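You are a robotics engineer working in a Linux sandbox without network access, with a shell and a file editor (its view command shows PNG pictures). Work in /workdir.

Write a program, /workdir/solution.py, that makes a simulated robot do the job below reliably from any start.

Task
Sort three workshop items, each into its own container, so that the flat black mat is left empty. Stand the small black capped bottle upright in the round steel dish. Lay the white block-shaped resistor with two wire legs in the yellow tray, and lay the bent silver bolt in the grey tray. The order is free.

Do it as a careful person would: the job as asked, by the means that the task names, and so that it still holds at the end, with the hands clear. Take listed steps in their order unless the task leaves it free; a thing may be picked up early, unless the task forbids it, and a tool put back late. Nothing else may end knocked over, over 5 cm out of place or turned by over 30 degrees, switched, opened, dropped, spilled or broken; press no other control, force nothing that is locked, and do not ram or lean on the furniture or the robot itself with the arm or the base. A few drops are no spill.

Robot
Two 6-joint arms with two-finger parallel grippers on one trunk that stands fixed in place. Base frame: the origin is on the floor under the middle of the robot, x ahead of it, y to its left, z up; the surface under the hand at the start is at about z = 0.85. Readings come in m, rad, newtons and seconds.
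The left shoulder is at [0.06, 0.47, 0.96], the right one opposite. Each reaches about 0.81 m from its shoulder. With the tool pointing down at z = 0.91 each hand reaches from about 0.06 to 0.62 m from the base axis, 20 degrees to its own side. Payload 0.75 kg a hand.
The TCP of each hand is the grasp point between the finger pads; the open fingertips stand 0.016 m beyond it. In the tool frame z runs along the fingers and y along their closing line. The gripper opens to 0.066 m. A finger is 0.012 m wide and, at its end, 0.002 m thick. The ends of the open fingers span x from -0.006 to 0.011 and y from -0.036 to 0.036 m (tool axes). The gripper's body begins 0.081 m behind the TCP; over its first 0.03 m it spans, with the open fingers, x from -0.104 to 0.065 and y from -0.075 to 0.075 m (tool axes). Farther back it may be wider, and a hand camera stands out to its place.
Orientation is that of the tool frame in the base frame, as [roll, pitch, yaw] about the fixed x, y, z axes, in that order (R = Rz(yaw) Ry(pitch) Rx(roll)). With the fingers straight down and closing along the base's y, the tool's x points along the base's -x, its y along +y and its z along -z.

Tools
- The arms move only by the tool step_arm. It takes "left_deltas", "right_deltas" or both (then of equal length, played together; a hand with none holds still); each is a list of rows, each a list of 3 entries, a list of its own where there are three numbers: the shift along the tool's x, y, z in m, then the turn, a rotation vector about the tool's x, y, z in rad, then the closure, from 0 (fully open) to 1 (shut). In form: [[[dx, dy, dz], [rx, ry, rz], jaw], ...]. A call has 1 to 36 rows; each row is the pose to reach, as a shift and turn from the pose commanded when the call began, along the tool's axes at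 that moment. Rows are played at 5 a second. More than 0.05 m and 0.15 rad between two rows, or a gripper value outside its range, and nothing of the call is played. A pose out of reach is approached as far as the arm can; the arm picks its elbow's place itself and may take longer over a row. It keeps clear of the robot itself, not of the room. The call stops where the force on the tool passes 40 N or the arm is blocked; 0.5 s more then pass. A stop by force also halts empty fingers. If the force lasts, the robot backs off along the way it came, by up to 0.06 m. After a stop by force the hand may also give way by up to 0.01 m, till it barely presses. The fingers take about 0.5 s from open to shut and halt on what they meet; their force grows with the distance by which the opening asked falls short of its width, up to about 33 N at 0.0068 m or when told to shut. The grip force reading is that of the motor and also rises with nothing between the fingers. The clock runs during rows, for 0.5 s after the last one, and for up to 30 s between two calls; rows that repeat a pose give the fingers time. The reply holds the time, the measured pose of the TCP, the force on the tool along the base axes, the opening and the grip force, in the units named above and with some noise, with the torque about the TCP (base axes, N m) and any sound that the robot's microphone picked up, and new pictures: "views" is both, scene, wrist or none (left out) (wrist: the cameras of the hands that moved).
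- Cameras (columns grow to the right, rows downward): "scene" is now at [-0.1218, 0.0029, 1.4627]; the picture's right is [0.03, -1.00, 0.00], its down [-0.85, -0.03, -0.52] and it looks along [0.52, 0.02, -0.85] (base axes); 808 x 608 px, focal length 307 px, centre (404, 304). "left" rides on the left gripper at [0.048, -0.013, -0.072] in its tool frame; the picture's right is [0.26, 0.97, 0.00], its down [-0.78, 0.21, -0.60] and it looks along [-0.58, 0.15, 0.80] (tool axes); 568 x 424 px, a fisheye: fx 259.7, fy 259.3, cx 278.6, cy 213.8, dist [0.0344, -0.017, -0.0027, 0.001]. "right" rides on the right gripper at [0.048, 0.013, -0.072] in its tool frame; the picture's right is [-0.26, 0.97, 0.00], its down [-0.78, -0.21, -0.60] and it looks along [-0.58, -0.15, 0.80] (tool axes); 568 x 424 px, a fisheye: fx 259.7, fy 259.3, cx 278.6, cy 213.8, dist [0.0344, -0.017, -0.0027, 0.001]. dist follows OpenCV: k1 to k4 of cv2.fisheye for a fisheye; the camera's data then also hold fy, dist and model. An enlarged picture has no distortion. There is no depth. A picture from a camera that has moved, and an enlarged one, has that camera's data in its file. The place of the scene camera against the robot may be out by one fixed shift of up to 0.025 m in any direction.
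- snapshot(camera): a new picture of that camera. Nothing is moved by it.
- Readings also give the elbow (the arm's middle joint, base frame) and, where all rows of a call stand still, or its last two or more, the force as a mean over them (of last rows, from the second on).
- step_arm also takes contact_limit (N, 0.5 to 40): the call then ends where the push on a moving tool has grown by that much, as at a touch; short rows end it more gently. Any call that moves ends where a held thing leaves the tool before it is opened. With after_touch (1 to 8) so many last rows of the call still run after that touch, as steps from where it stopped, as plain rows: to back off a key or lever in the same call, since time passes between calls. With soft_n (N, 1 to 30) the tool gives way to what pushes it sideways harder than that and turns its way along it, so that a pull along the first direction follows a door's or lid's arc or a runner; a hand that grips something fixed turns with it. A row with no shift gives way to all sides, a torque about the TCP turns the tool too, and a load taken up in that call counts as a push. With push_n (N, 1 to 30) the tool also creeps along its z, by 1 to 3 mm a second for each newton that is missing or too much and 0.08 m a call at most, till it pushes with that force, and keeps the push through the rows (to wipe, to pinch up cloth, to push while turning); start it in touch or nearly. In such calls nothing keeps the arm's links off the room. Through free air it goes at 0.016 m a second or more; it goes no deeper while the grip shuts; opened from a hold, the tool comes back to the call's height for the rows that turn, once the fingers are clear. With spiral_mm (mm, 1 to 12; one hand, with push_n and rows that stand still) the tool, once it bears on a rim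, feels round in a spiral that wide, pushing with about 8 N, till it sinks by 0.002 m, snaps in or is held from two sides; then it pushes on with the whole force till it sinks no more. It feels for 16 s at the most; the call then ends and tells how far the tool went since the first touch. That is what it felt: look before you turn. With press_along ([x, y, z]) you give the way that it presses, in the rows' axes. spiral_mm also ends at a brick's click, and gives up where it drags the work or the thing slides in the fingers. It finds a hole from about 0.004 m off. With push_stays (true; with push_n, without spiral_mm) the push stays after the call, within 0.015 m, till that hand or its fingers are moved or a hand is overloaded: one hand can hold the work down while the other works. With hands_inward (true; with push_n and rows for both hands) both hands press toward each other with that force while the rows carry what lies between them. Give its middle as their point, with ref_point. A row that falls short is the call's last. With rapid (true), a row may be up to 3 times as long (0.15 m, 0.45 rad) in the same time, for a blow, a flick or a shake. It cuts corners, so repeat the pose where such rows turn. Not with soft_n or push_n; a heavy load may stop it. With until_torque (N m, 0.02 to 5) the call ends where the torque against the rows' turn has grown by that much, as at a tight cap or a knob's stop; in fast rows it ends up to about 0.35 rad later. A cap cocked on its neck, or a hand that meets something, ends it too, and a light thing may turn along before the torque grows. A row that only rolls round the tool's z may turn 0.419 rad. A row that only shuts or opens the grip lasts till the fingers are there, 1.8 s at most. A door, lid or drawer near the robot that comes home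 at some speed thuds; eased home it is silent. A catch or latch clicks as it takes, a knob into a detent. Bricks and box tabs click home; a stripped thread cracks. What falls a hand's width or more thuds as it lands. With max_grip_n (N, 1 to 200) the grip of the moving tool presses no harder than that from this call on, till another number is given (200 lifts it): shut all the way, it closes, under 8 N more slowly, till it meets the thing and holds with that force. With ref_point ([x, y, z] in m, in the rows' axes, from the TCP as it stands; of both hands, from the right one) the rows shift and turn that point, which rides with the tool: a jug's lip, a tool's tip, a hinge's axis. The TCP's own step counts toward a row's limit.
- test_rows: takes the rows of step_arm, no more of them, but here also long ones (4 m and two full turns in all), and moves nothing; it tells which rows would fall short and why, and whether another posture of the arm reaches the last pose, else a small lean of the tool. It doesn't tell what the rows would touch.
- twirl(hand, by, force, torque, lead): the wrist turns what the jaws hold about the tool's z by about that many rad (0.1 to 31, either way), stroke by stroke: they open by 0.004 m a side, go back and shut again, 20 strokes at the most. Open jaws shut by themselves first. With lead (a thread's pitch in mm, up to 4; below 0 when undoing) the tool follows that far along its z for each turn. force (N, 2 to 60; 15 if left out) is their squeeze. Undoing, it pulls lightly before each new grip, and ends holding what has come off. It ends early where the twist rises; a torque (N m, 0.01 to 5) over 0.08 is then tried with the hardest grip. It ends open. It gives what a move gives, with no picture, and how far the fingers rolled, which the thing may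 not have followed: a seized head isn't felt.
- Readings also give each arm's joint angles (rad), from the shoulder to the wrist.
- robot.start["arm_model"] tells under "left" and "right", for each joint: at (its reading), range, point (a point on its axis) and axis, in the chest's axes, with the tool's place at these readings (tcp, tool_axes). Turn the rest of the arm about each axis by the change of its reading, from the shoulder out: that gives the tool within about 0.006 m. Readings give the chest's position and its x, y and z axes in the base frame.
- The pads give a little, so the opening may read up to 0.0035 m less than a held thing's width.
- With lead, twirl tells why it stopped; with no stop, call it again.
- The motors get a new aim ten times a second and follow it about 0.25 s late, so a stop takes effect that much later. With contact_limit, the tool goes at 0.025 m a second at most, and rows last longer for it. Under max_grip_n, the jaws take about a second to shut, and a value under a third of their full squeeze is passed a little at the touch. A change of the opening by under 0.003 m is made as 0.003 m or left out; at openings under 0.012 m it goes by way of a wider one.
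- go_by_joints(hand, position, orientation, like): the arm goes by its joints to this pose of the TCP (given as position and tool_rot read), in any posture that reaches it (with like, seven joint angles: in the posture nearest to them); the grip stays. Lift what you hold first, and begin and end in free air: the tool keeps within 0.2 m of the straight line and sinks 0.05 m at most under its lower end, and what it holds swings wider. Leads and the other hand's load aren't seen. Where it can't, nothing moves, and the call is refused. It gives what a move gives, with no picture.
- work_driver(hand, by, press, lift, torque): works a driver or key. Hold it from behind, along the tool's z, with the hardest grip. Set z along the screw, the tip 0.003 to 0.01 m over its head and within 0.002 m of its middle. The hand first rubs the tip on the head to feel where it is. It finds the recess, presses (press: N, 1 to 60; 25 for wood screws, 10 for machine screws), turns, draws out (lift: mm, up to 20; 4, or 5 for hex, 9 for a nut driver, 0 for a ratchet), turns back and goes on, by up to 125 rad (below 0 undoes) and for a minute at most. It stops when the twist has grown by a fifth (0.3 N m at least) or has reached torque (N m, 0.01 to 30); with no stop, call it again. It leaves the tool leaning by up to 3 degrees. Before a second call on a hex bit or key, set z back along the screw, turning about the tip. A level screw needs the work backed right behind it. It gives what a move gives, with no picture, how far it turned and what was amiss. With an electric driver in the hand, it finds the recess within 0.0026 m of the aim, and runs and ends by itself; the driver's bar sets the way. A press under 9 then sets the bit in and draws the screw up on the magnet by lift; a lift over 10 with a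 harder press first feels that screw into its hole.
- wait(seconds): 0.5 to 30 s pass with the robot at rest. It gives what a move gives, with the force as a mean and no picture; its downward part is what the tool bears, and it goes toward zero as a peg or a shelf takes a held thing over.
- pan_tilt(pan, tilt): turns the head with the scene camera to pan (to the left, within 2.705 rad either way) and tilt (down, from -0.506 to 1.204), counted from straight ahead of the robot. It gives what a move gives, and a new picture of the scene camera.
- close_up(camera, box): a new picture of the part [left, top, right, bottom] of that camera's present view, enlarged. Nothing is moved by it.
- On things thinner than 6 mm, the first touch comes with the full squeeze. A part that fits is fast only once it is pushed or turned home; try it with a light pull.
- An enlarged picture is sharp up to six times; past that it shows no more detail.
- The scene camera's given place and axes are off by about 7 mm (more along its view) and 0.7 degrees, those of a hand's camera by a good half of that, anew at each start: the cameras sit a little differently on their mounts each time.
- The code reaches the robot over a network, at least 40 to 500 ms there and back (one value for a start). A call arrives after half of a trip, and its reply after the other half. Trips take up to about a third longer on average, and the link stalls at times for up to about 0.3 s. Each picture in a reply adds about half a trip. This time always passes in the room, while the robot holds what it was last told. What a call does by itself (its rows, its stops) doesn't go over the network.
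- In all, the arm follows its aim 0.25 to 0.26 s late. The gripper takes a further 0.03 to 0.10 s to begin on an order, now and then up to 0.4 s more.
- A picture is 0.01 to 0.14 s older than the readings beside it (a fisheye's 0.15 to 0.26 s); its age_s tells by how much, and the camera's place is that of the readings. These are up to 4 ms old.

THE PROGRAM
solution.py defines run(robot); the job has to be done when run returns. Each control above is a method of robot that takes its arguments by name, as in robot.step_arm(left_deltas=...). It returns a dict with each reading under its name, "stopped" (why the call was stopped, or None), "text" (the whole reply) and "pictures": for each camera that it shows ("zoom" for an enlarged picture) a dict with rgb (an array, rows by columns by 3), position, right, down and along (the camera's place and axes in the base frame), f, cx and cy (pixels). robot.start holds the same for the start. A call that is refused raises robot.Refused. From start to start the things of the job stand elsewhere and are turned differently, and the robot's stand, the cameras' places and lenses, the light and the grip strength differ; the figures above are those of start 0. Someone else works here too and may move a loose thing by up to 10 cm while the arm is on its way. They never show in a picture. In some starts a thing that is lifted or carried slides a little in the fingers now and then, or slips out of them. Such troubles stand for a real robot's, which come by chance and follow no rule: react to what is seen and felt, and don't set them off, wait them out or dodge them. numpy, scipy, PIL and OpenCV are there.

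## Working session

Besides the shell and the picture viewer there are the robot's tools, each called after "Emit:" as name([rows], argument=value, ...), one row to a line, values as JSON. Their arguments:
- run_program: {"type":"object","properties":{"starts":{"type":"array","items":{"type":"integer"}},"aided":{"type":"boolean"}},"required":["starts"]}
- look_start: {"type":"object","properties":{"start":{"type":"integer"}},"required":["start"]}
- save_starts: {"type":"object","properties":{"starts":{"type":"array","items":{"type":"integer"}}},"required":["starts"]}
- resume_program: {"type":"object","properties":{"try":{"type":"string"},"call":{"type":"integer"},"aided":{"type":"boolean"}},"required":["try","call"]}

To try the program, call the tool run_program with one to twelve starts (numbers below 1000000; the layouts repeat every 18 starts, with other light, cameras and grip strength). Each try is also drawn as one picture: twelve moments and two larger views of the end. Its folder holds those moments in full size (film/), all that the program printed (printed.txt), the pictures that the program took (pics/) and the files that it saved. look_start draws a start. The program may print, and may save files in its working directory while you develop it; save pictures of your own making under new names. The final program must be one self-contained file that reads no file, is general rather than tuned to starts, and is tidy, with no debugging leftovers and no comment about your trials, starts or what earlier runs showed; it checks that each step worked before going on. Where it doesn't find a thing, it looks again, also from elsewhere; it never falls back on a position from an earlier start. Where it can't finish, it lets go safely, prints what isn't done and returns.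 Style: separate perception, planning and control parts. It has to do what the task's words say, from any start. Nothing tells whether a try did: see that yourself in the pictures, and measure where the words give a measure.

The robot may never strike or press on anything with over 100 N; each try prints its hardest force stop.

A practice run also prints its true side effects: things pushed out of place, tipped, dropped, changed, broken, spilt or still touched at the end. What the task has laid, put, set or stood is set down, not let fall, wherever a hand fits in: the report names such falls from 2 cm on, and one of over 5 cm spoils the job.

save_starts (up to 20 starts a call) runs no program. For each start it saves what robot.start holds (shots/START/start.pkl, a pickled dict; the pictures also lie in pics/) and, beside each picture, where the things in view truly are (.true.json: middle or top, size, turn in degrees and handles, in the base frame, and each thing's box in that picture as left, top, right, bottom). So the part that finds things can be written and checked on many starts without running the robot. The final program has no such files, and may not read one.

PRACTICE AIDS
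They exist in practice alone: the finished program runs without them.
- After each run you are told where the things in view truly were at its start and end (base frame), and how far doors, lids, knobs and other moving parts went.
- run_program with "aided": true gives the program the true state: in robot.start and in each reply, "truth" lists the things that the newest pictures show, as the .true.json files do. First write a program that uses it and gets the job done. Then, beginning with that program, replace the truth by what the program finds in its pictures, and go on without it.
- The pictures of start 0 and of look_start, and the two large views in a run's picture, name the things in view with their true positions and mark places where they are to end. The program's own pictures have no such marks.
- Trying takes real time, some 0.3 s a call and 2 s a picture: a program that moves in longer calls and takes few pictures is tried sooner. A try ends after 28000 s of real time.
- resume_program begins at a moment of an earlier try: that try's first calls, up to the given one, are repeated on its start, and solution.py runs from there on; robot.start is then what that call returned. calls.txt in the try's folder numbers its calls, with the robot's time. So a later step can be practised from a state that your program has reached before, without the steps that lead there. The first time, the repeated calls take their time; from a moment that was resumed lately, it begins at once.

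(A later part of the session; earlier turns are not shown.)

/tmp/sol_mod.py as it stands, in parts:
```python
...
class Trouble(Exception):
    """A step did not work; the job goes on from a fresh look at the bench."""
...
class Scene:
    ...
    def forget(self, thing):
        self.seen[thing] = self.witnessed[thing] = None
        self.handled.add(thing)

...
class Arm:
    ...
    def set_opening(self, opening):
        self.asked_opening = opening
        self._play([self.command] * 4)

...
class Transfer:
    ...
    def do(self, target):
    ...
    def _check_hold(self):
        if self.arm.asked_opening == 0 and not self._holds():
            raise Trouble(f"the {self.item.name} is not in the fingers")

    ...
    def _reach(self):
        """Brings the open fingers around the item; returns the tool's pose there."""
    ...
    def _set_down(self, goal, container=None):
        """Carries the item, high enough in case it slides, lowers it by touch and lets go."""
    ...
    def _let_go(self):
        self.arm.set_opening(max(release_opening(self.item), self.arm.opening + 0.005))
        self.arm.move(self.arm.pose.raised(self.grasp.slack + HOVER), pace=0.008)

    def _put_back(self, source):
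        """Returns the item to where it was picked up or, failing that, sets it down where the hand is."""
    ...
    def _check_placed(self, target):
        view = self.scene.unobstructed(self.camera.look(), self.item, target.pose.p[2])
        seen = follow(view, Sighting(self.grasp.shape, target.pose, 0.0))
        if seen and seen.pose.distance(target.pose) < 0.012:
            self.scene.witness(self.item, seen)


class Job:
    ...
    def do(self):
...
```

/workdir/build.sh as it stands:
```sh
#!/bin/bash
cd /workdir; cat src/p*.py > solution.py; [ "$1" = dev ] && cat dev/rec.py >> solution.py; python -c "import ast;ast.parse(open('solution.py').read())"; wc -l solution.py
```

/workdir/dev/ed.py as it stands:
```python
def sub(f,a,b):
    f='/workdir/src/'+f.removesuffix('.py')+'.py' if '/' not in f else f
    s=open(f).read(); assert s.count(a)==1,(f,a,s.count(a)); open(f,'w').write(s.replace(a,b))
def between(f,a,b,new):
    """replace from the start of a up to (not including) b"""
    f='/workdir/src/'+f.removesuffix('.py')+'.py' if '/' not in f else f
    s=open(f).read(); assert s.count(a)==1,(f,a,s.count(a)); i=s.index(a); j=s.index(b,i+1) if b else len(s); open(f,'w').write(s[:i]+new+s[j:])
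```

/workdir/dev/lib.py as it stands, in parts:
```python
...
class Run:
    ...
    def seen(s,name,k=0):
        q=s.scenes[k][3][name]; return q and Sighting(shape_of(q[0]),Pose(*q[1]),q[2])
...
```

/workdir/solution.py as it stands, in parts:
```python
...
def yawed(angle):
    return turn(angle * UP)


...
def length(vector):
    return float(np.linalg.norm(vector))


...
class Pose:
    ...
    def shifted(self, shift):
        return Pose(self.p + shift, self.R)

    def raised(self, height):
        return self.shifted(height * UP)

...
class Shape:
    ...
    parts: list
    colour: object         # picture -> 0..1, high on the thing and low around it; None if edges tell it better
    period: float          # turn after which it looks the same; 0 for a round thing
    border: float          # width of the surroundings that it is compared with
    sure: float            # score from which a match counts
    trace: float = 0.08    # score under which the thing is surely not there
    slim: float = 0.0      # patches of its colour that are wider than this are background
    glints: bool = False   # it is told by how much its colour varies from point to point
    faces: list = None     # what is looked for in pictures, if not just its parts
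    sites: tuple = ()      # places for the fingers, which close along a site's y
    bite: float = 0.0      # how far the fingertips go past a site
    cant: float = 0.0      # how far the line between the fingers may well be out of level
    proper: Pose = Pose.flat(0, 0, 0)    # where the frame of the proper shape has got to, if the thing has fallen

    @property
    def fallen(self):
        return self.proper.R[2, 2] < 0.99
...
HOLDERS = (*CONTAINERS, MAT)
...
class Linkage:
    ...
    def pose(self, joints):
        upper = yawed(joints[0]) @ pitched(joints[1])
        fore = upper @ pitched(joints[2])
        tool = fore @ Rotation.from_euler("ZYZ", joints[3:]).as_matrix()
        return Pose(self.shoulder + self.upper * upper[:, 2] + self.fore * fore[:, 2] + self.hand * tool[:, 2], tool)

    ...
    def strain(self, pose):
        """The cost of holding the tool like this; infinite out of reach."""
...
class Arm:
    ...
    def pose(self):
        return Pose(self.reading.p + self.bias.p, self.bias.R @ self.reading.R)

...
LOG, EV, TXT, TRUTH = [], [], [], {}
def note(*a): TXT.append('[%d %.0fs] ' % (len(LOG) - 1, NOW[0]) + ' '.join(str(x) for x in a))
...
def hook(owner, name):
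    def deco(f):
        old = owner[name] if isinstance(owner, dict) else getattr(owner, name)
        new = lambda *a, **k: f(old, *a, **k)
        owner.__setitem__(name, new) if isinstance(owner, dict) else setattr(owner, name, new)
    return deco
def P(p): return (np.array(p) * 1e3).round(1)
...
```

Emit:
run_program(starts=[118,119,120,121,122,123], aided=true)

```text
start 118: the program ran to its end; ended at 512 s after 207 calls; force stops 0; side effects: none; picture: runs/018_start118/film.png
truly, at the start (base frame, m): flux bottle middle [0.4, -0.02, 0.887], turned -90.0 degrees; dish top [0.298, 0.195, 0.864], turned 147.0 degrees; power resistor middle [0.325, -0.025, 0.863], turned -90.0 degrees; parts tray top [0.413, -0.21, 0.852], turned 92.0 degrees; bent bolt middle [0.35, -0.085, 0.863], turned -90.0 degrees; scrap tray top [0.35, -0.348, 0.852], turned -96.0 degrees; flux bottle cap middle [0.4, -0.02, 0.911], turned -90.0 degrees; new carbon filter middle [0.36, -0.05, 0.854], turned -90.0 degrees; steel parts dish middle [0.298, 0.195, 0.871], turned 147.0 degrees; ribbon cable middle [0.469, 0.05, 0.866], turned to -0.0 degrees (shut 0.0, open 40.0); control knob middle [0.397, -0.183, 0.86], turned 92.0 degrees; ribbon cable middle [0.51, 0.012, 0.911], turned to -0.0 degrees (shut 0.0, open 40.0); capacitor middle [0.399, -0.241, 0.857], turned 97.0 degrees; parts tray middle [0.413, -0.21, 0.86], turned 92.0 degrees; capacitor middle [0.427, -0.238, 0.857], turned 84.0 degrees; scrap tray middle [0.35, -0.348, 0.86], turned -96.0 degrees
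truly, at the end (base frame, m): flux bottle middle [0.299, 0.197, 0.892], turned -75.0 degrees; dish top [0.298, 0.195, 0.864], turned 147.0 degrees; power resistor middle [0.413, -0.209, 0.856], turned -94.0 degrees; parts tray top [0.413, -0.211, 0.852], turned 92.0 degrees; bent bolt middle [0.393, -0.305, 0.863], turned 24.0 degrees; scrap tray top [0.35, -0.348, 0.852], turned -96.0 degrees; board brush middle [0.366, -0.69, 0.858], turned -10.0 degrees; case lid middle [0.365, 0.68, 0.853], turned -78.0 degrees; scrap tray middle [0.35, -0.348, 0.86], turned -96.0 degrees; brass wool middle [0.488, -0.585, 0.871], slid to -0.0 (shut 0.0, open 0.012); brass wool pot middle [0.488, -0.585, 0.865], turned -90.0 degrees; flux bottle cap middle [0.299, 0.197, 0.916], turned -75.0 degrees; probe lead middle [0.537, 0.495, 0.863]; spliced wire middle [0.47, -0.721, 0.852], turned -82.0 degrees; solder dispenser middle [0.556, -0.455, 0.858], turned 10.0 degrees; lamp board middle [0.515, -0.38, 0.859], turned -86.0 degrees
truly, parts that move: ribbon cable turns from 0 (shut) to 40 (open) degrees: -0 at the start, -0 to -0 on the way, -0 at the end; ribbon cable turns from 0 (shut) to 40 (open) degrees: -0 at the start, -0 to -0 on the way, -0 at the end; ribbon cable turns from 0 (shut) to 40 (open) degrees: -0 at the start, -0 to -0 on the way, -0 at the end; brass wool slides from 0 (shut) to 12 (open) mm: -0 at the start, -0 to -0 on the way, -0 at the end; output board turns from 0 (shut) to 40 (open) degrees: 0 at the start, 0 to 0 on the way, 0 at the end; mode dial turns from 0 (shut) to 270 (open) degrees: 0 at the start, 0 to 0 on the way, 0 at the end; ribbon cable turns from 0 (shut) to 40 (open) degrees: 0 at the start, 0 to 0 on the way, 0 at the end;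 wire loom turns from 0 (shut) to 40 (open) degrees: -0 at the start, -0 to -0 on the way, -0 at the end
Looking again: the bolt is not in the fingers.
Looking again: the bolt lies otherwise than it seemed.
Looking again: the bolt lies otherwise than it seemed.
Looking again: the resistor lies otherwise than it seemed.
Looking again: the resistor is not in the fingers.
Looking again: the resistor is no longer where it was.
Looking again: the bolt lies otherwise than it seemed.
Looking again: the bolt lies otherwise than it seemed.
Looking again: the bolt lies otherwise than it seemed.
Looking again: the bolt lies otherwise than it seemed.
Looking again: the bolt lies otherwise than it seemed.
Not done: the bolt is not in the grey tray.

start 119: the program ran to its end; ended at 260 s after 148 calls; force stops 0; side effects: none; picture: runs/018_start119/film.png
truly, at the start (base frame, m): flux bottle middle [0.4, -0.02, 0.887], turned -90.0 degrees; dish top [0.299, 0.181, 0.864], turned -22.0 degrees; power resistor middle [0.32, -0.02, 0.863], turned -53.0 degrees; parts tray top [0.395, -0.19, 0.852], turned 81.0 degrees; bent bolt middle [0.35, -0.085, 0.863], turned -90.0 degrees; scrap tray top [0.378, -0.328, 0.852], turned 29.0 degrees; flux bottle cap middle [0.4, -0.02, 0.911], turned -90.0 degrees; steel parts dish middle [0.299, 0.181, 0.871], turned -22.0 degrees; new carbon filter middle [0.36, -0.05, 0.854], turned -90.0 degrees; capacitor middle [0.375, -0.217, 0.857], turned 86.0 degrees; ribbon cable middle [0.469, 0.05, 0.866], turned to -0.0 degrees (shut 0.0, open 40.0); control knob middle [0.385, -0.16, 0.86], turned 81.0 degrees; ribbon cable middle [0.51, 0.012, 0.911], turned to -0.0 degrees (shut 0.0, open 40.0); parts tray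 middle [0.395, -0.19, 0.86], turned 81.0 degrees; capacitor middle [0.403, -0.22, 0.857], turned 73.0 degrees; brass standoff middle [0.414, -0.168, 0.854], turned 101.0 degrees
truly, at the end (base frame, m): flux bottle middle [0.298, 0.182, 0.892], turned -75.0 degrees; dish top [0.299, 0.181, 0.864], turned -22.0 degrees; power resistor middle [0.394, -0.194, 0.856], turned -105.0 degrees; parts tray top [0.395, -0.192, 0.852], turned 81.0 degrees; bent bolt middle [0.392, -0.321, 0.856], turned -28.0 degrees; scrap tray top [0.38, -0.327, 0.852], turned 28.0 degrees; case lid middle [0.365, 0.68, 0.853], turned -78.0 degrees; board brush middle [0.366, -0.69, 0.858], turned -10.0 degrees; scrap tray middle [0.38, -0.327, 0.86], turned 28.0 degrees; brass wool middle [0.488, -0.585, 0.871], slid to -0.0 (shut 0.0, open 0.012); brass wool pot middle [0.488, -0.585, 0.865], turned -90.0 degrees; probe lead middle [0.537, 0.495, 0.863]; solder dispenser middle [0.556, -0.455, 0.858], turned 10.0 degrees; lamp board middle [0.515, -0.38, 0.859], turned -86.0 degrees; spliced wire middle [0.47, -0.721, 0.852], turned -82.0 degrees; flux bottle cap middle [0.298, 0.182, 0.916], turned -75.0 degrees
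truly, parts that move: ribbon cable turns from 0 (shut) to 40 (open) degrees: -0 at the start, -0 to -0 on the way, -0 at the end; ribbon cable turns from 0 (shut) to 40 (open) degrees: -0 at the start, -0 to -0 on the way, -0 at the end; brass wool slides from 0 (shut) to 12 (open) mm: -0 at the start, -0 to -0 on the way, -0 at the end; ribbon cable turns from 0 (shut) to 40 (open) degrees: -0 at the start, -0 to -0 on the way, -0 at the end; output board turns from 0 (shut) to 40 (open) degrees: 0 at the start, 0 to 0 on the way, 0 at the end; ribbon cable turns from 0 (shut) to 40 (open) degrees: 0 at the start, 0 to 0 on the way, 0 at the end; wire loom turns from 0 (shut) to 40 (open) degrees: 0 at the start, 0 to 0 on the way, 0 at the end; wire loom turns from 0 (shut) to 40 (open) degrees: -0 at the start, -0 to -0 on the way, -0 at the end
Looking again: the bolt is not in the fingers.
Looking again: the bolt lies otherwise than it seemed.
Looking again: the resistor is no longer where it was.
Looking again: the resistor is not in the fingers.
Done: all three items are in their containers.

start 120: the program ran to its end; ended at 286 s after 159 calls; force stops 0; side effects: tray capacitor was pushed out of place; picture: runs/018_start120/film.png
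truly, at the start (base frame, m): flux bottle middle [0.4, -0.02, 0.887], turned -90.0 degrees; dish top [0.309, 0.121, 0.864], turned -93.0 degrees; power resistor middle [0.33, -0.021, 0.863], turned -131.0 degrees; parts tray top [0.416, -0.178, 0.852], turned -13.0 degrees; bent bolt middle [0.35, -0.085, 0.863], turned -90.0 degrees; scrap tray top [0.274, -0.293, 0.852], turned -4.0 degrees; flux bottle cap middle [0.4, -0.02, 0.911], turned -90.0 degrees; steel parts dish middle [0.309, 0.121, 0.871], turned -93.0 degrees; new carbon filter middle [0.36, -0.05, 0.854], turned -90.0 degrees; scrap tray middle [0.274, -0.293, 0.86], turned -4.0 degrees; ribbon cable middle [0.469, 0.05, 0.866], turned to -0.0 degrees (shut 0.0, open 40.0); ribbon cable middle [0.51, 0.012, 0.911], turned to -0.0 degrees (shut 0.0, open 40.0); capacitor middle [0.386, -0.184, 0.857], turned -21.0 degrees; brass standoff middle [0.436, -0.199, 0.854], turned 7.0 degrees; desoldering braid middle [0.511, -0.278, 0.854], turned 25.0 degrees; parts tray middle [0.416, -0.178, 0.86], turned -13.0 degrees
truly, at the end (base frame, m): flux bottle middle [0.305, 0.126, 0.892], turned -90.0 degrees; dish top [0.309, 0.121, 0.864], turned -93.0 degrees; power resistor middle [0.408, -0.149, 0.856], turned -15.0 degrees; parts tray top [0.416, -0.178, 0.852], turned -13.0 degrees; bent bolt middle [0.266, -0.267, 0.856], turned 62.0 degrees; scrap tray top [0.264, -0.272, 0.852], turned -32.0 degrees; case lid middle [0.365, 0.68, 0.853], turned -78.0 degrees; brass wool middle [0.488, -0.585, 0.871], slid to -0.0 (shut 0.0, open 0.012); board brush middle [0.366, -0.69, 0.858], turned -10.0 degrees; brass wool pot middle [0.488, -0.585, 0.865], turned -90.0 degrees; scrap tray middle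 [0.264, -0.272, 0.86], turned -32.0 degrees; probe lead middle [0.537, 0.495, 0.863]; solder dispenser middle [0.556, -0.455, 0.858], turned 10.0 degrees; lamp board middle [0.515, -0.38, 0.859], turned -86.0 degrees; spliced wire middle [0.47, -0.721, 0.852], turned -82.0 degrees; desoldering braid middle [0.511, -0.278, 0.854], turned 25.0 degrees
truly, parts that move: ribbon cable turns from 0 (shut) to 40 (open) degrees: -0 at the start, -0 to -0 on the way, -0 at the end; ribbon cable turns from 0 (shut) to 40 (open) degrees: -0 at the start, -0 to -0 on the way, -0 at the end; brass wool slides from 0 (shut) to 12 (open) mm: -0 at the start, -0 to -0 on the way, -0 at the end; output board turns from 0 (shut) to 40 (open) degrees: 0 at the start, 0 to 0 on the way, 0 at the end; mode dial turns from 0 (shut) to 270 (open) degrees: 0 at the start, 0 to 0 on the way, 0 at the end; wire loom turns from 0 (shut) to 40 (open) degrees: -0 at the start, -0 to -0 on the way, -0 at the end; wire loom turns from 0 (shut) to 40 (open) degrees: -0 at the start, -0 to -0 on the way, -0 at the end; wire loom turns from 0 (shut) to 40 (open) degrees: 0 at the start, 0 to 0 on the way, 0 at the end
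Looking again: the bolt is not in the fingers.
Looking again: the bolt is not in the fingers.
Looking again: the resistor is not in the fingers.
Done: all three items are in their containers.

start 121: the program ran to its end; ended at 992 s after 467 calls; force stops 0; side effects: parts tray was pushed out of place; tray capacitor was pushed out of place; tray standoff was pushed out of place; tray capacitor was pushed out of place; picture: runs/018_start121/film.png
truly, at the start (base frame, m): flux bottle middle [0.45, 0.03, 0.887], turned -90.0 degrees; dish top [0.377, 0.162, 0.864], turned 6.0 degrees; power resistor middle [0.37, 0.029, 0.863], turned -137.0 degrees; parts tray top [0.358, -0.149, 0.852], turned 14.0 degrees; bent bolt middle [0.4, -0.035, 0.863], turned -90.0 degrees; scrap tray top [0.313, -0.264, 0.852], turned -152.0 degrees; capacitor middle [0.325, -0.141, 0.857], turned 19.0 degrees; capacitor middle [0.334, -0.168, 0.857], turned 6.0 degrees; parts tray middle [0.358, -0.149, 0.86], turned 14.0 degrees; flux bottle cap middle [0.45, 0.03, 0.911], turned -90.0 degrees; steel parts dish middle [0.377, 0.162, 0.871], turned 6.0 degrees; control knob middle [0.381, -0.128, 0.86], turned 14.0 degrees; brass standoff middle [0.385, -0.159, 0.854], turned 34.0 degrees; scrap tray middle [0.313, -0.264, 0.86], turned -152.0 degrees; new carbon filter middle [0.41, 0.0, 0.854], turned -90.0 degrees; ribbon cable middle [0.519, 0.1, 0.866], turned to -0.0 degrees (shut 0.0, open 40.0)
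truly, at the end (base frame, m): flux bottle middle [0.379, 0.16, 0.892], turned -90.0 degrees; dish top [0.377, 0.162, 0.864], turned 6.0 degrees; power resistor middle [0.4, -0.117, 0.86], turned 145.0 degrees; parts tray top [0.36, -0.123, 0.852], turned -35.0 degrees; bent bolt middle [0.315, -0.27, 0.856], turned 95.0 degrees; scrap tray top [0.314, -0.275, 0.852], turned -168.0 degrees; board brush middle [0.416, -0.64, 0.858], turned -10.0 degrees; brass wool middle [0.538, -0.535, 0.871], slid to -0.0 (shut 0.0, open 0.012); brass wool pot middle [0.538, -0.535, 0.865], turned -90.0 degrees; scrap tray middle [0.314, -0.275, 0.86], turned -168.0 degrees; case lid middle [0.415, 0.73, 0.853], turned -78.0 degrees; spliced wire middle [0.52, -0.672, 0.852], turned -82.0 degrees; probe lead middle [0.587, 0.545, 0.863]; probe lead middle [0.587, 0.395, 0.863]; flux bottle cap middle [0.379, 0.16, 0.916], turned -90.0 degrees; solder dispenser middle [0.606, -0.405, 0.858], turned 10.0 degrees
truly, parts that move: ribbon cable turns from 0 (shut) to 40 (open) degrees: -0 at the start, -0 to -0 on the way, -0 at the end; brass wool slides from 0 (shut) to 12 (open) mm: -0 at the start, -0 to -0 on the way, -0 at the end; wire loom turns from 0 (shut) to 40 (open) degrees: -0 at the start, -0 to -0 on the way, -0 at the end; wire loom turns from 0 (shut) to 40 (open) degrees: 0 at the start, 0 to 0 on the way, 0 at the end; wire loom turns from 0 (shut) to 40 (open) degrees: 0 at the start, 0 to 0 on the way, 0 at the end; mode dial turns from 0 (shut) to 270 (open) degrees: 0 at the start, 0 to 0 on the way, 0 at the end; output board turns from 0 (shut) to 40 (open) degrees: 0 at the start, 0 to 0 on the way, 0 at the end; wire loom turns from 0 (shut) to 40 (open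) degrees: 0 at the start, 0 to 0 on the way, 0 at the end
Looking again: the bolt is not in the fingers.
Looking again: the bolt lies otherwise than it seemed.
Looking again: the bolt lies otherwise than it seemed.
Looking again: the resistor is not in the fingers.
Looking again: the yellow tray is no longer where it was.
Looking again: the yellow tray is no longer where it was.
Looking again: the bolt lies otherwise than it seemed.
Looking again: the bolt is no longer where it was.
Looking again: the yellow tray is no longer where it was.
Looking again: the yellow tray is no longer where it was.
Looking again: the yellow tray is no longer where it was.
Looking again: the yellow tray is no longer where it was.
Looking again: the yellow tray is no longer where it was.
Not done: the resistor is not in the yellow tray.

start 122: the program ran to its end; ended at 228 s after 126 calls; force stops 0; side effects: tray standoff was pushed out of place; picture: runs/018_start122/film.png
truly, at the start (base frame, m): flux bottle middle [0.5, 0.03, 0.887], turned -90.0 degrees; dish top [0.407, 0.28, 0.864], turned 32.0 degrees; power resistor middle [0.413, -0.015, 0.863], turned 68.0 degrees; parts tray top [0.463, -0.122, 0.852], turned 170.0 degrees; bent bolt middle [0.485, -0.025, 0.863], turned -86.0 degrees; scrap tray top [0.379, -0.233, 0.852], turned -26.0 degrees; scrap tray middle [0.379, -0.233, 0.86], turned -26.0 degrees; control knob middle [0.433, -0.132, 0.86], turned 170.0 degrees; brass standoff middle [0.442, -0.102, 0.854], turned -170.0 degrees; parts tray middle [0.463, -0.122, 0.86], turned 170.0 degrees; steel parts dish middle [0.407, 0.28, 0.871], turned 32.0 degrees; flux bottle cap middle [0.5, 0.03, 0.911], turned -90.0 degrees; capacitor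 middle [0.49, -0.142, 0.857], turned 175.0 degrees; capacitor middle [0.493, -0.114, 0.857], turned 162.0 degrees; new carbon filter middle [0.46, 0.0, 0.854], turned -90.0 degrees; ribbon cable middle [0.569, 0.1, 0.866], turned to -0.0 degrees (shut 0.0, open 40.0)
truly, at the end (base frame, m): flux bottle middle [0.408, 0.279, 0.892], turned -75.0 degrees; dish top [0.407, 0.28, 0.864], turned 32.0 degrees; power resistor middle [0.462, -0.122, 0.857], turned -7.0 degrees; parts tray top [0.463, -0.119, 0.852], turned 169.0 degrees; bent bolt middle [0.371, -0.227, 0.856], turned -139.0 degrees; scrap tray top [0.379, -0.232, 0.852], turned -26.0 degrees; flux bottle cap middle [0.408, 0.279, 0.916], turned -75.0 degrees; board brush middle [0.466, -0.64, 0.858], turned -10.0 degrees; case lid middle [0.465, 0.73, 0.853], turned -78.0 degrees; steel parts dish middle [0.407, 0.28, 0.871], turned 32.0 degrees; scrap tray middle [0.379, -0.232, 0.86], turned -26.0 degrees; brass wool middle [0.588, -0.535, 0.871], slid to -0.0 (shut 0.0, open 0.012); brass wool pot middle [0.588, -0.535, 0.865], turned -90.0 degrees; spliced wire middle [0.57, -0.672, 0.852], turned -82.0 degrees; probe lead middle [0.637, 0.545, 0.863]
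truly, parts that move: ribbon cable turns from 0 (shut) to 40 (open) degrees: -0 at the start, -0 to -0 on the way, -0 at the end; brass wool slides from 0 (shut) to 12 (open) mm: -0 at the start, -0 to -0 on the way, -0 at the end; output board turns from 0 (shut) to 40 (open) degrees: 0 at the start, 0 to 0 on the way, 0 at the end; ribbon cable turns from 0 (shut) to 40 (open) degrees: -0 at the start, -0 to -0 on the way, -0 at the end; ribbon cable turns from 0 (shut) to 40 (open) degrees: -0 at the start, -0 to -0 on the way, -0 at the end; mode dial turns from 0 (shut) to 270 (open) degrees: 0 at the start, 0 to 0 on the way, 0 at the end; wire loom turns from 0 (shut) to 40 (open) degrees: 0 at the start, 0 to 0 on the way, 0 at the end; wire loom turns from 0 (shut) to 40 (open) degrees: 0 at the start, 0 to 0 on the way, 0 at the end
Looking again: the bolt is not in the fingers.
Looking again: the resistor is not in the fingers.
Done: all three items are in their containers.

start 123: the program ran to its end; ended at 417 s after 229 calls; force stops 0; side effects: none; picture: runs/018_start123/film.png
truly, at the start (base frame, m): flux bottle middle [0.5, -0.02, 0.887], turned -90.0 degrees; dish top [0.378, 0.112, 0.864], turned -5.0 degrees; power resistor middle [0.414, -0.03, 0.863], turned -152.0 degrees; parts tray top [0.503, -0.181, 0.852], turned -80.0 degrees; bent bolt middle [0.45, -0.085, 0.863], turned -90.0 degrees; scrap tray top [0.384, -0.299, 0.852], turned -126.0 degrees; steel parts dish middle [0.378, 0.112, 0.871], turned -5.0 degrees; flux bottle cap middle [0.5, -0.02, 0.911], turned -90.0 degrees; new carbon filter middle [0.46, -0.05, 0.854], turned -90.0 degrees; scrap tray middle [0.384, -0.299, 0.86], turned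 -126.0 degrees; capacitor middle [0.486, -0.156, 0.857], turned -88.0 degrees; brass standoff middle [0.492, -0.208, 0.854], turned -60.0 degrees; ribbon cable middle [0.569, 0.05, 0.866], turned to -0.0 degrees (shut 0.0, open 40.0); parts tray middle [0.503, -0.181, 0.86], turned -80.0 degrees; control knob middle [0.523, -0.206, 0.86], turned -80.0 degrees; capacitor middle [0.513, -0.149, 0.857], turned -75.0 degrees
truly, at the end (base frame, m): flux bottle middle [0.381, 0.113, 0.892], turned -76.0 degrees; dish top [0.378, 0.112, 0.864], turned -5.0 degrees; power resistor middle [0.507, -0.175, 0.856], turned -85.0 degrees; parts tray top [0.503, -0.181, 0.852], turned -79.0 degrees; bent bolt middle [0.384, -0.278, 0.856], turned -155.0 degrees; scrap tray top [0.375, -0.295, 0.852], turned -118.0 degrees; scrap tray middle [0.375, -0.295, 0.86], turned -118.0 degrees; case lid middle [0.465, 0.68, 0.853], turned -78.0 degrees; board brush middle [0.466, -0.69, 0.858], turned -10.0 degrees; brass wool middle [0.588, -0.585, 0.871], slid to -0.0 (shut 0.0, open 0.012); brass wool pot middle [0.588, -0.585, 0.865], turned -90.0 degrees; lamp board middle [0.615, -0.38, 0.859], turned -86.0 degrees; solder dispenser middle [0.656, -0.455, 0.858], turned 10.0 degrees; brass standoff middle [0.492, -0.208, 0.854], turned -59.0 degrees; probe lead middle [0.637, 0.495, 0.863]; spliced wire middle [0.57, -0.721, 0.852], turned -82.0 degrees
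truly, parts that move: ribbon cable turns from 0 (shut) to 40 (open) degrees: -0 at the start, -0 to -0 on the way, -0 at the end; brass wool slides from 0 (shut) to 12 (open) mm: -0 at the start, -0 to -0 on the way, -0 at the end; ribbon cable turns from 0 (shut) to 40 (open) degrees: -0 at the start, -0 to -0 on the way, -0 at the end; ribbon cable turns from 0 (shut) to 40 (open) degrees: -0 at the start, -0 to -0 on the way, -0 at the end; wire loom turns from 0 (shut) to 40 (open) degrees: -0 at the start, -0 to -0 on the way, -0 at the end; output board turns from 0 (shut) to 40 (open) degrees: 0 at the start, 0 to 0 on the way, 0 at the end; wire loom turns from 0 (shut) to 40 (open) degrees: -0 at the start, -0 to -0 on the way, -0 at the end; wire loom turns from 0 (shut) to 40 (open) degrees: 0 at the start, 0 to 0 on the way, 0 at the end
Looking again: the bolt is not in the fingers.
Looking again: the bolt is no longer where it was.
Looking again: the resistor is not in the fingers.
Looking again: the resistor is no longer where it was.
Looking again: the resistor lies otherwise than it seemed.
Looking again: the resistor lies otherwise than it seemed.
Looking again: the resistor lies otherwise than it seemed.
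Looking again: the resistor lies otherwise than it seemed.
Looking again: the resistor lies otherwise than it seemed.
Done: all three items are in their containers.
```

```bash
cd /workdir; grep -nE 'SCENE|PLAN|TROUBLE|spot|STAGED|MOVED|stays|truth parts' runs/018_start121/dev.txt | sed -E 's/SCENE steel[^;]*;/SCENE/; s/black[^;]*; bottle[^;]*;//' | cut -c1-190 | sed -n '8,62p'
```

```text
70:[50 99s]   spot bolt 0 0.81 [-0.4  0.3  0. ]
91:[62 122s] STAGED DROP bolt
97:[65 127s] TROUBLE the bolt is not in the fingers
98:[65 127s] TROUBLE the bolt is not in the fingers
103:[73 138s] SCENE yellow 0 0.91 [ 339 -140  850] y15; grey 0 0.83 [ 295 -254  850] y29;  bolt 0 0.58 [ 308 -208  850] y-57; resistor 0 0.65 [350  38 859] y44 home [np.True_, np.False_, np.
104:[73 138s] PLAN bolt right cost 5.77 1.99 lean 36 roll 5 grey tray [ 292.4 -256.   852. ] y35 op 0.01575 shapes 0 0 cpu 0.7
107:[75 152s]   spot bolt 1 0.52 [ 4.  26.2  0. ]
108:[75 152s] TROUBLE the bolt lies otherwise than it seemed
111:[81 168s] SCENE yellow 0 0.91 [ 339 -140  850] y15; grey 0 0.84 [ 295 -255  850] y29;  bolt 0 0.59 [ 307 -208  850] y-58; resistor 0 0.65 [350  38 859] y44 home [np.True_, np.False_, np.
112:[81 168s] PLAN bolt right cost 5.47 0.99 lean 30 roll 5 grey tray [ 293.4 -252.   852. ] y29 op 0.01575 shapes 0 0 cpu 0.7
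115:[83 182s]   spot bolt 1 0.50 [9.9 3.3 0. ]
116:[83 182s] TROUBLE the bolt lies otherwise than it seemed
119:[89 198s] SCENE yellow 0 0.91 [ 339 -140  850] y15; grey 0 0.84 [ 295 -255  850] y29;  bolt 0 0.59 [ 308 -208  850] y-57; resistor 0 0.65 [350  38 859] y44 home [np.True_, np.False_, np.
120:[89 198s] PLAN resistor right cost 0.21 0.75 lean 12 roll 0 yellow tray [ 341.9 -139.4  852. ] y9 op 0.026 shapes 0 0 cpu 0.4
123:[92 214s]   spot resistor 0 0.79 [ 0. -0.  0.]
138:[101 230s] STAGED DROP resistor
144:[104 235s] TROUBLE the resistor is not in the fingers
145:[104 235s] TROUBLE the resistor is not in the fingers
150:[112 247s] SCENE yellow 0 0.88 [ 339 -140  850] y15; grey 0 0.84 [ 295 -255  850] y29;  bolt 0 0.59 [ 308 -208  850] y-57; resistor 0 0.61 [ 367 -114  852] y21 home [np.True_, np.False_,
151:[112 247s] PLAN resistor right cost 5.27 0.58 lean 13 roll -5 yellow tray [ 341.8 -139.4  852. ] y-171 op 0.017499999999999998 shapes 0 0 cpu 0.3
154:[115 266s]   spot resistor 0 0.57 [-9.8  1.4 18. ]
180:[131 290s]    truth parts tray [0.36, -0.15, 0.86] yaw 12.0 tilt 0 [0.85, 0.87]
189:[136 298s]    truth parts tray [0.36, -0.152, 0.86] yaw 11.0 tilt 0 [0.85, 0.87]
194:[137 304s]    truth parts tray [0.369, -0.156, 0.86] yaw 23.0 tilt 0 [0.85, 0.87]
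198:[138 310s]    truth parts tray [0.35, -0.107, 0.906] yaw -107.0 tilt 10 [0.887, 0.925]
200:[139 314s]    truth parts tray [0.385, -0.113, 0.892] yaw -171.0 tilt 6 [0.878, 0.907]
203:[140 314s]   MOVED yellow tray 0.07
204:[140 314s] TROUBLE the yellow tray is no longer where it was
206:[141 321s]    truth parts tray [0.339, -0.141, 0.9] yaw -33.0 tilt 13 [0.877, 0.924]
208:[142 325s]    truth parts tray [0.366, -0.159, 0.87] yaw 23.0 tilt 6 [0.857, 0.884]
212:[144 327s]    truth parts tray [0.368, -0.157, 0.87] yaw 23.0 tilt 5 [0.857, 0.883]
216:[146 329s]    truth parts tray [0.369, -0.155, 0.87] yaw 23.0 tilt 5 [0.857, 0.884]
220:[148 332s]    truth parts tray [0.369, -0.156, 0.867] yaw 23.0 tilt 5 [0.853, 0.88]
223:[149 334s]    truth parts tray [0.369, -0.156, 0.863] yaw 23.0 tilt 5 [0.85, 0.876]
226:[150 335s]    truth parts tray [0.369, -0.156, 0.862] yaw 23.0 tilt 3 [0.85, 0.874]
232:[153 340s]    truth parts tray [0.369, -0.156, 0.86] yaw 23.0 tilt 0 [0.85, 0.87]
237:[161 356s] SCENE yellow 0 0.88 [ 350 -147  850] y23; grey 0 0.76 [ 302 -271  850] y18;  bolt 0 0.75 [ 315 -232  850] y-69; resistor 0 0.79 [ 369 -111  852] y24 home [np.True_, np.False_,
238:[161 356s] PLAN resistor right cost 20.65 1.72 lean 21 roll -10 yellow tray [ 341.7 -150.4  852. ] y12 op 0.026 shapes 0 0 cpu 0.3
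241:[164 376s]   spot resistor 0 0.69 [-2.6  2.6  0. ]
262:[178 402s]    truth parts tray [0.364, -0.155, 0.86] yaw 14.0 tilt 0 [0.85, 0.87]
265:[179 405s]    truth parts tray [0.336, -0.194, 0.886] yaw 11.0 tilt 10 [0.87, 0.902]
268:[180 405s]   MOVED yellow tray 0.04
269:[180 405s] TROUBLE the yellow tray is no longer where it was
271:[181 408s]    truth parts tray [0.363, -0.154, 0.869] yaw 17.0 tilt 10 [0.852, 0.886]
275:[183 410s]    truth parts tray [0.364, -0.155, 0.867] yaw 17.0 tilt 11 [0.85, 0.885]
280:[186 415s]    truth parts tray [0.365, -0.154, 0.866] yaw 17.0 tilt 9 [0.85, 0.881]
285:[188 419s]    truth parts tray [0.366, -0.153, 0.864] yaw 16.0 tilt 6 [0.85, 0.878]
289:[189 420s]    truth parts tray [0.369, -0.152, 0.866] yaw 16.0 tilt 10 [0.85, 0.882]
292:[190 422s]    truth parts tray [0.369, -0.15, 0.86] yaw 16.0 tilt 0 [0.85, 0.87]
297:[198 438s] SCENE yellow 0 0.90 [ 350 -141  850] y17; grey 0 0.84 [ 300 -273  850] y13;  bolt 0 0.73 [ 315 -233  850] y-71; resistor 0 0.84 [ 372 -109  852] y15 home [np.True_, np.False_,
298:[198 438s] PLAN bolt right cost 3.60 0.34 lean 19 roll -5 grey tray [ 300.4 -273.3  852. ] y13 op 0.024 shapes 0 0 cpu 0.6
301:[200 454s]   spot bolt 0 0.72 [-3.7  2.3  0. ]
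302:[200 454s] TROUBLE the bolt lies otherwise than it seemed
305:[206 470s] SCENE yellow 0 0.90 [ 350 -141  850] y17; grey 0 0.84 [ 300 -273  850] y13;  bolt 0 0.73 [ 316 -233  850] y-71; resistor 0 0.87 [ 372 -108  852] y16 home [np.True_, np.False_,
306:[206 470s] PLAN bolt right cost 3.60 0.34 lean 19 roll -5 grey tray [ 300.4 -273.3  852. ] y13 op 0.024 shapes 0 0 cpu 0.5
```

```bash
cd /workdir; cat > dev/t66.py <<'E'
import glob,re,collections,numpy as np
A=collections.defaultdict(list)
for d in sorted(glob.glob('/workdir/runs/01[1-8]*')):
    it=None; L=open(d+'/dev.txt').read().split('\n')
    for i,l in enumerate(L):
        if 'PLAN' in l: it=l.split('PLAN')[1].split()[0]+(' fallen' if 'bottle' in l and 'shapes 0' not in l else ''); first=True
        m=re.search(r'grip . 0.0 -> ([\d.]+)',l)
        if m and it and first:
            first=False
            nxt=[re.search(r'op ([\d.]+)',x) for x in L[i:i+12] if ' move ' in x]
            A[it].append((float(m[1]),d[-12:],float(nxt[0][1]) if nxt else None))
for k,v in A.items():
    v.sort(); print(k,len(v),np.percentile([x[0] for x in v],[5,50,95]),'\n  low',v[:4],'\n  high',v[-9:])
E
python dev/t66.py
```

```text
bottle fallen 157 [ 0.  33.6 35. ] 
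  low [(0.0, '/013_start11', 48.6), (0.0, '/013_start11', 49.1), (0.0, 's/013_start3', 48.5), (0.0, 's/013_start3', 48.5)] 
  high [(34.9, '/012_start73', 34.9), (35.4, 's/013_start6', 35.4), (35.7, 's/013_start4', 34.7), (35.7, 's/013_start4', 35.7), (36.4, 's/013_start4', 36.4), (42.5, 's/013_start4', 49.3), (47.6, '/013_start11', 52.6), (53.0, 's/013_start4', 58.1), (60.0, 's/013_start6', 65.0)]
bolt 63 [5.9  6.1  6.39] 
  low [(2.5, '018_start120', 13.7), (5.9, '/011_start65', 5.9), (5.9, '/012_start72', 5.9), (5.9, '/012_start79', 5.9)] 
  high [(6.3, '/011_start61', 6.3), (6.3, '/011_start63', 6.3), (6.3, '/012_start73', 6.3), (6.3, '017_start116', 6.3), (6.3, '017_start117', 6.3), (6.4, '/012_start75', 6.4), (6.5, '018_start122', 6.5), (7.2, '017_start115', 6.8), (7.2, '017_start115', 7.2)]
resistor 80 [ 7.7  7.9 11.8] 
  low [(7.0, '018_start118', 7.0), (7.7, '/011_start65', 7.7), (7.7, '/012_start70', 7.7), (7.7, '/012_start72', 7.7)] 
  high [(8.2, '018_start122', 8.2), (8.2, '018_start122', 8.2), (10.8, '018_start121', 10.6), (11.6, '018_start121', 10.6), (11.8, '018_start121', 10.4), (11.8, '018_start121', 10.4), (11.8, '018_start121', 10.6), (12.0, '018_start121', 10.6), (12.0, '018_start121', 10.6)]
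bottle 73 [33.6 34.  34.7] 
  low [(33.6, '/014_start88', 33.6), (33.6, '/014_start88', 33.6), (33.6, '/015_start90', 33.6), (33.6, '/015_start94', 33.6)] 
  high [(34.7, '/015_start90', 34.7), (34.7, '/015_start92', 34.7), (34.7, '016_start107', 34.7), (34.7, '018_start120', 34.7), (34.7, 's/013_start6', 34.7), (34.7, 's/013_start6', 34.7), (34.7, 's/013_start7', 34.7), (34.8, '/014_start83', 34.3), (34.8, '016_start102', 34.8)]
```

```bash
cd /workdir/dev; cat > e44.py <<'E'
from ed import *
between('p8_task','''    def do(self, target):''','''    def _check_hold(self):''','''    def do(self, target):
        source = self._reach()
        self._grip()
        try:
            self._set_down(target.pose @ self.grasp.hold, target.holder)
        except Trouble:
            self._put_back(source)
            raise
        self._check_placed(target)

    def _grip(self):
        self.scene.forget(self.item)
        self.arm.set_opening(0.0)
        if self.arm.opening > self.item.width + 0.001:
            self._let_go()
            raise Trouble(f"the fingers have met more than the {self.item.name}")

    def _holds(self):
        return self.arm.opening > 0.45 * self.item.width

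''')
E
python e44.py; cd ..; for d in runs/0{05,06,07,08,09,11,12,16,17}_*; do [ -f $d/dev.txt ] && grep -hE 'TROUBLE.*(no longer|otherwise)' $d/dev.txt | head -1 | sed "s|^|$d |"; done | cut -c1-120
```

```text
runs/005_start37 [96 170s] TROUBLE the bolt is no longer where it was
runs/006_start40 [83 142s] TROUBLE the resistor is no longer where it was
runs/007_start41 [58 115s] TROUBLE the bolt lies otherwise than it seemed
runs/007_start42 [20 48s] TROUBLE the bottle is no longer where it was
runs/007_start45 [118 241s] TROUBLE the resistor is no longer where it was
runs/008_start48 [91 149s] TROUBLE the resistor is no longer where it was
runs/008_start54 [91 153s] TROUBLE the resistor lies otherwise than it seemed
runs/008_start56 [95 171s] TROUBLE the resistor is no longer where it was
runs/011_start59 [120 226s] TROUBLE the bottle is no longer where it was
runs/016_start100 [87 146s] TROUBLE the resistor is no longer where it was
runs/016_start107 [88 184s] TROUBLE the resistor lies otherwise than it seemed
runs/016_start97 [80 130s] TROUBLE the resistor is no longer where it was
runs/016_start98 [117 195s] TROUBLE the resistor is no longer where it was
runs/017_start110 [80 170s] TROUBLE the bolt lies otherwise than it seemed
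runs/017_start114 [133 234s] TROUBLE the resistor lies otherwise than it seemed
runs/017_start115 [74 133s] TROUBLE the bolt lies otherwise than it seemed
runs/017_start116 [95 237s] TROUBLE the resistor is no longer where it was
runs/017_start117 [134 261s] TROUBLE the resistor lies otherwise than it seemed
```

```bash
cd /workdir; cat > dev/sab3.py <<'E'

# ---- development: the container is not where it was seen ----
DONE = set()
@hook(Transfer, 'do')
def _(old, s, target):
    if target.holder and s.item not in DONE:
        DONE.add(s.item)
        rng = np.random.default_rng(int(LOG[0]['pictures']['scene']['rgb'][::7, ::7].sum()) + len(DONE))
        known = s.scene.seen[target.holder]
        for _ in range(200):
            shift = yawed(rng.uniform(0, 6.3)) @ [rng.uniform(0.015, 0.1), 0, 0]
            tool = target.pose.shifted(shift) @ s.grasp.hold
            others = [h for h in HOLDERS if h is not target.holder]
            if s.arm.linkage.strain(tool.raised(0.05)) < 1 and tool.p[0] > 0.25 and all(length(s.scene.seen[h].pose.p - known.pose.p - shift) > 0.1 for h in others): break
        else: shift = np.zeros(3)
        note('STAGED SHIFT', target.holder.name, P(shift))
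        s.scene.seen[target.holder] = replace(known, pose=known.pose.shifted(shift))
        target = replace(target, pose=target.pose.shifted(shift))
    old(s, target)
E
./build.sh dev; cat dev/sab3.py >> solution.py
```

```text
1776 solution.py
```

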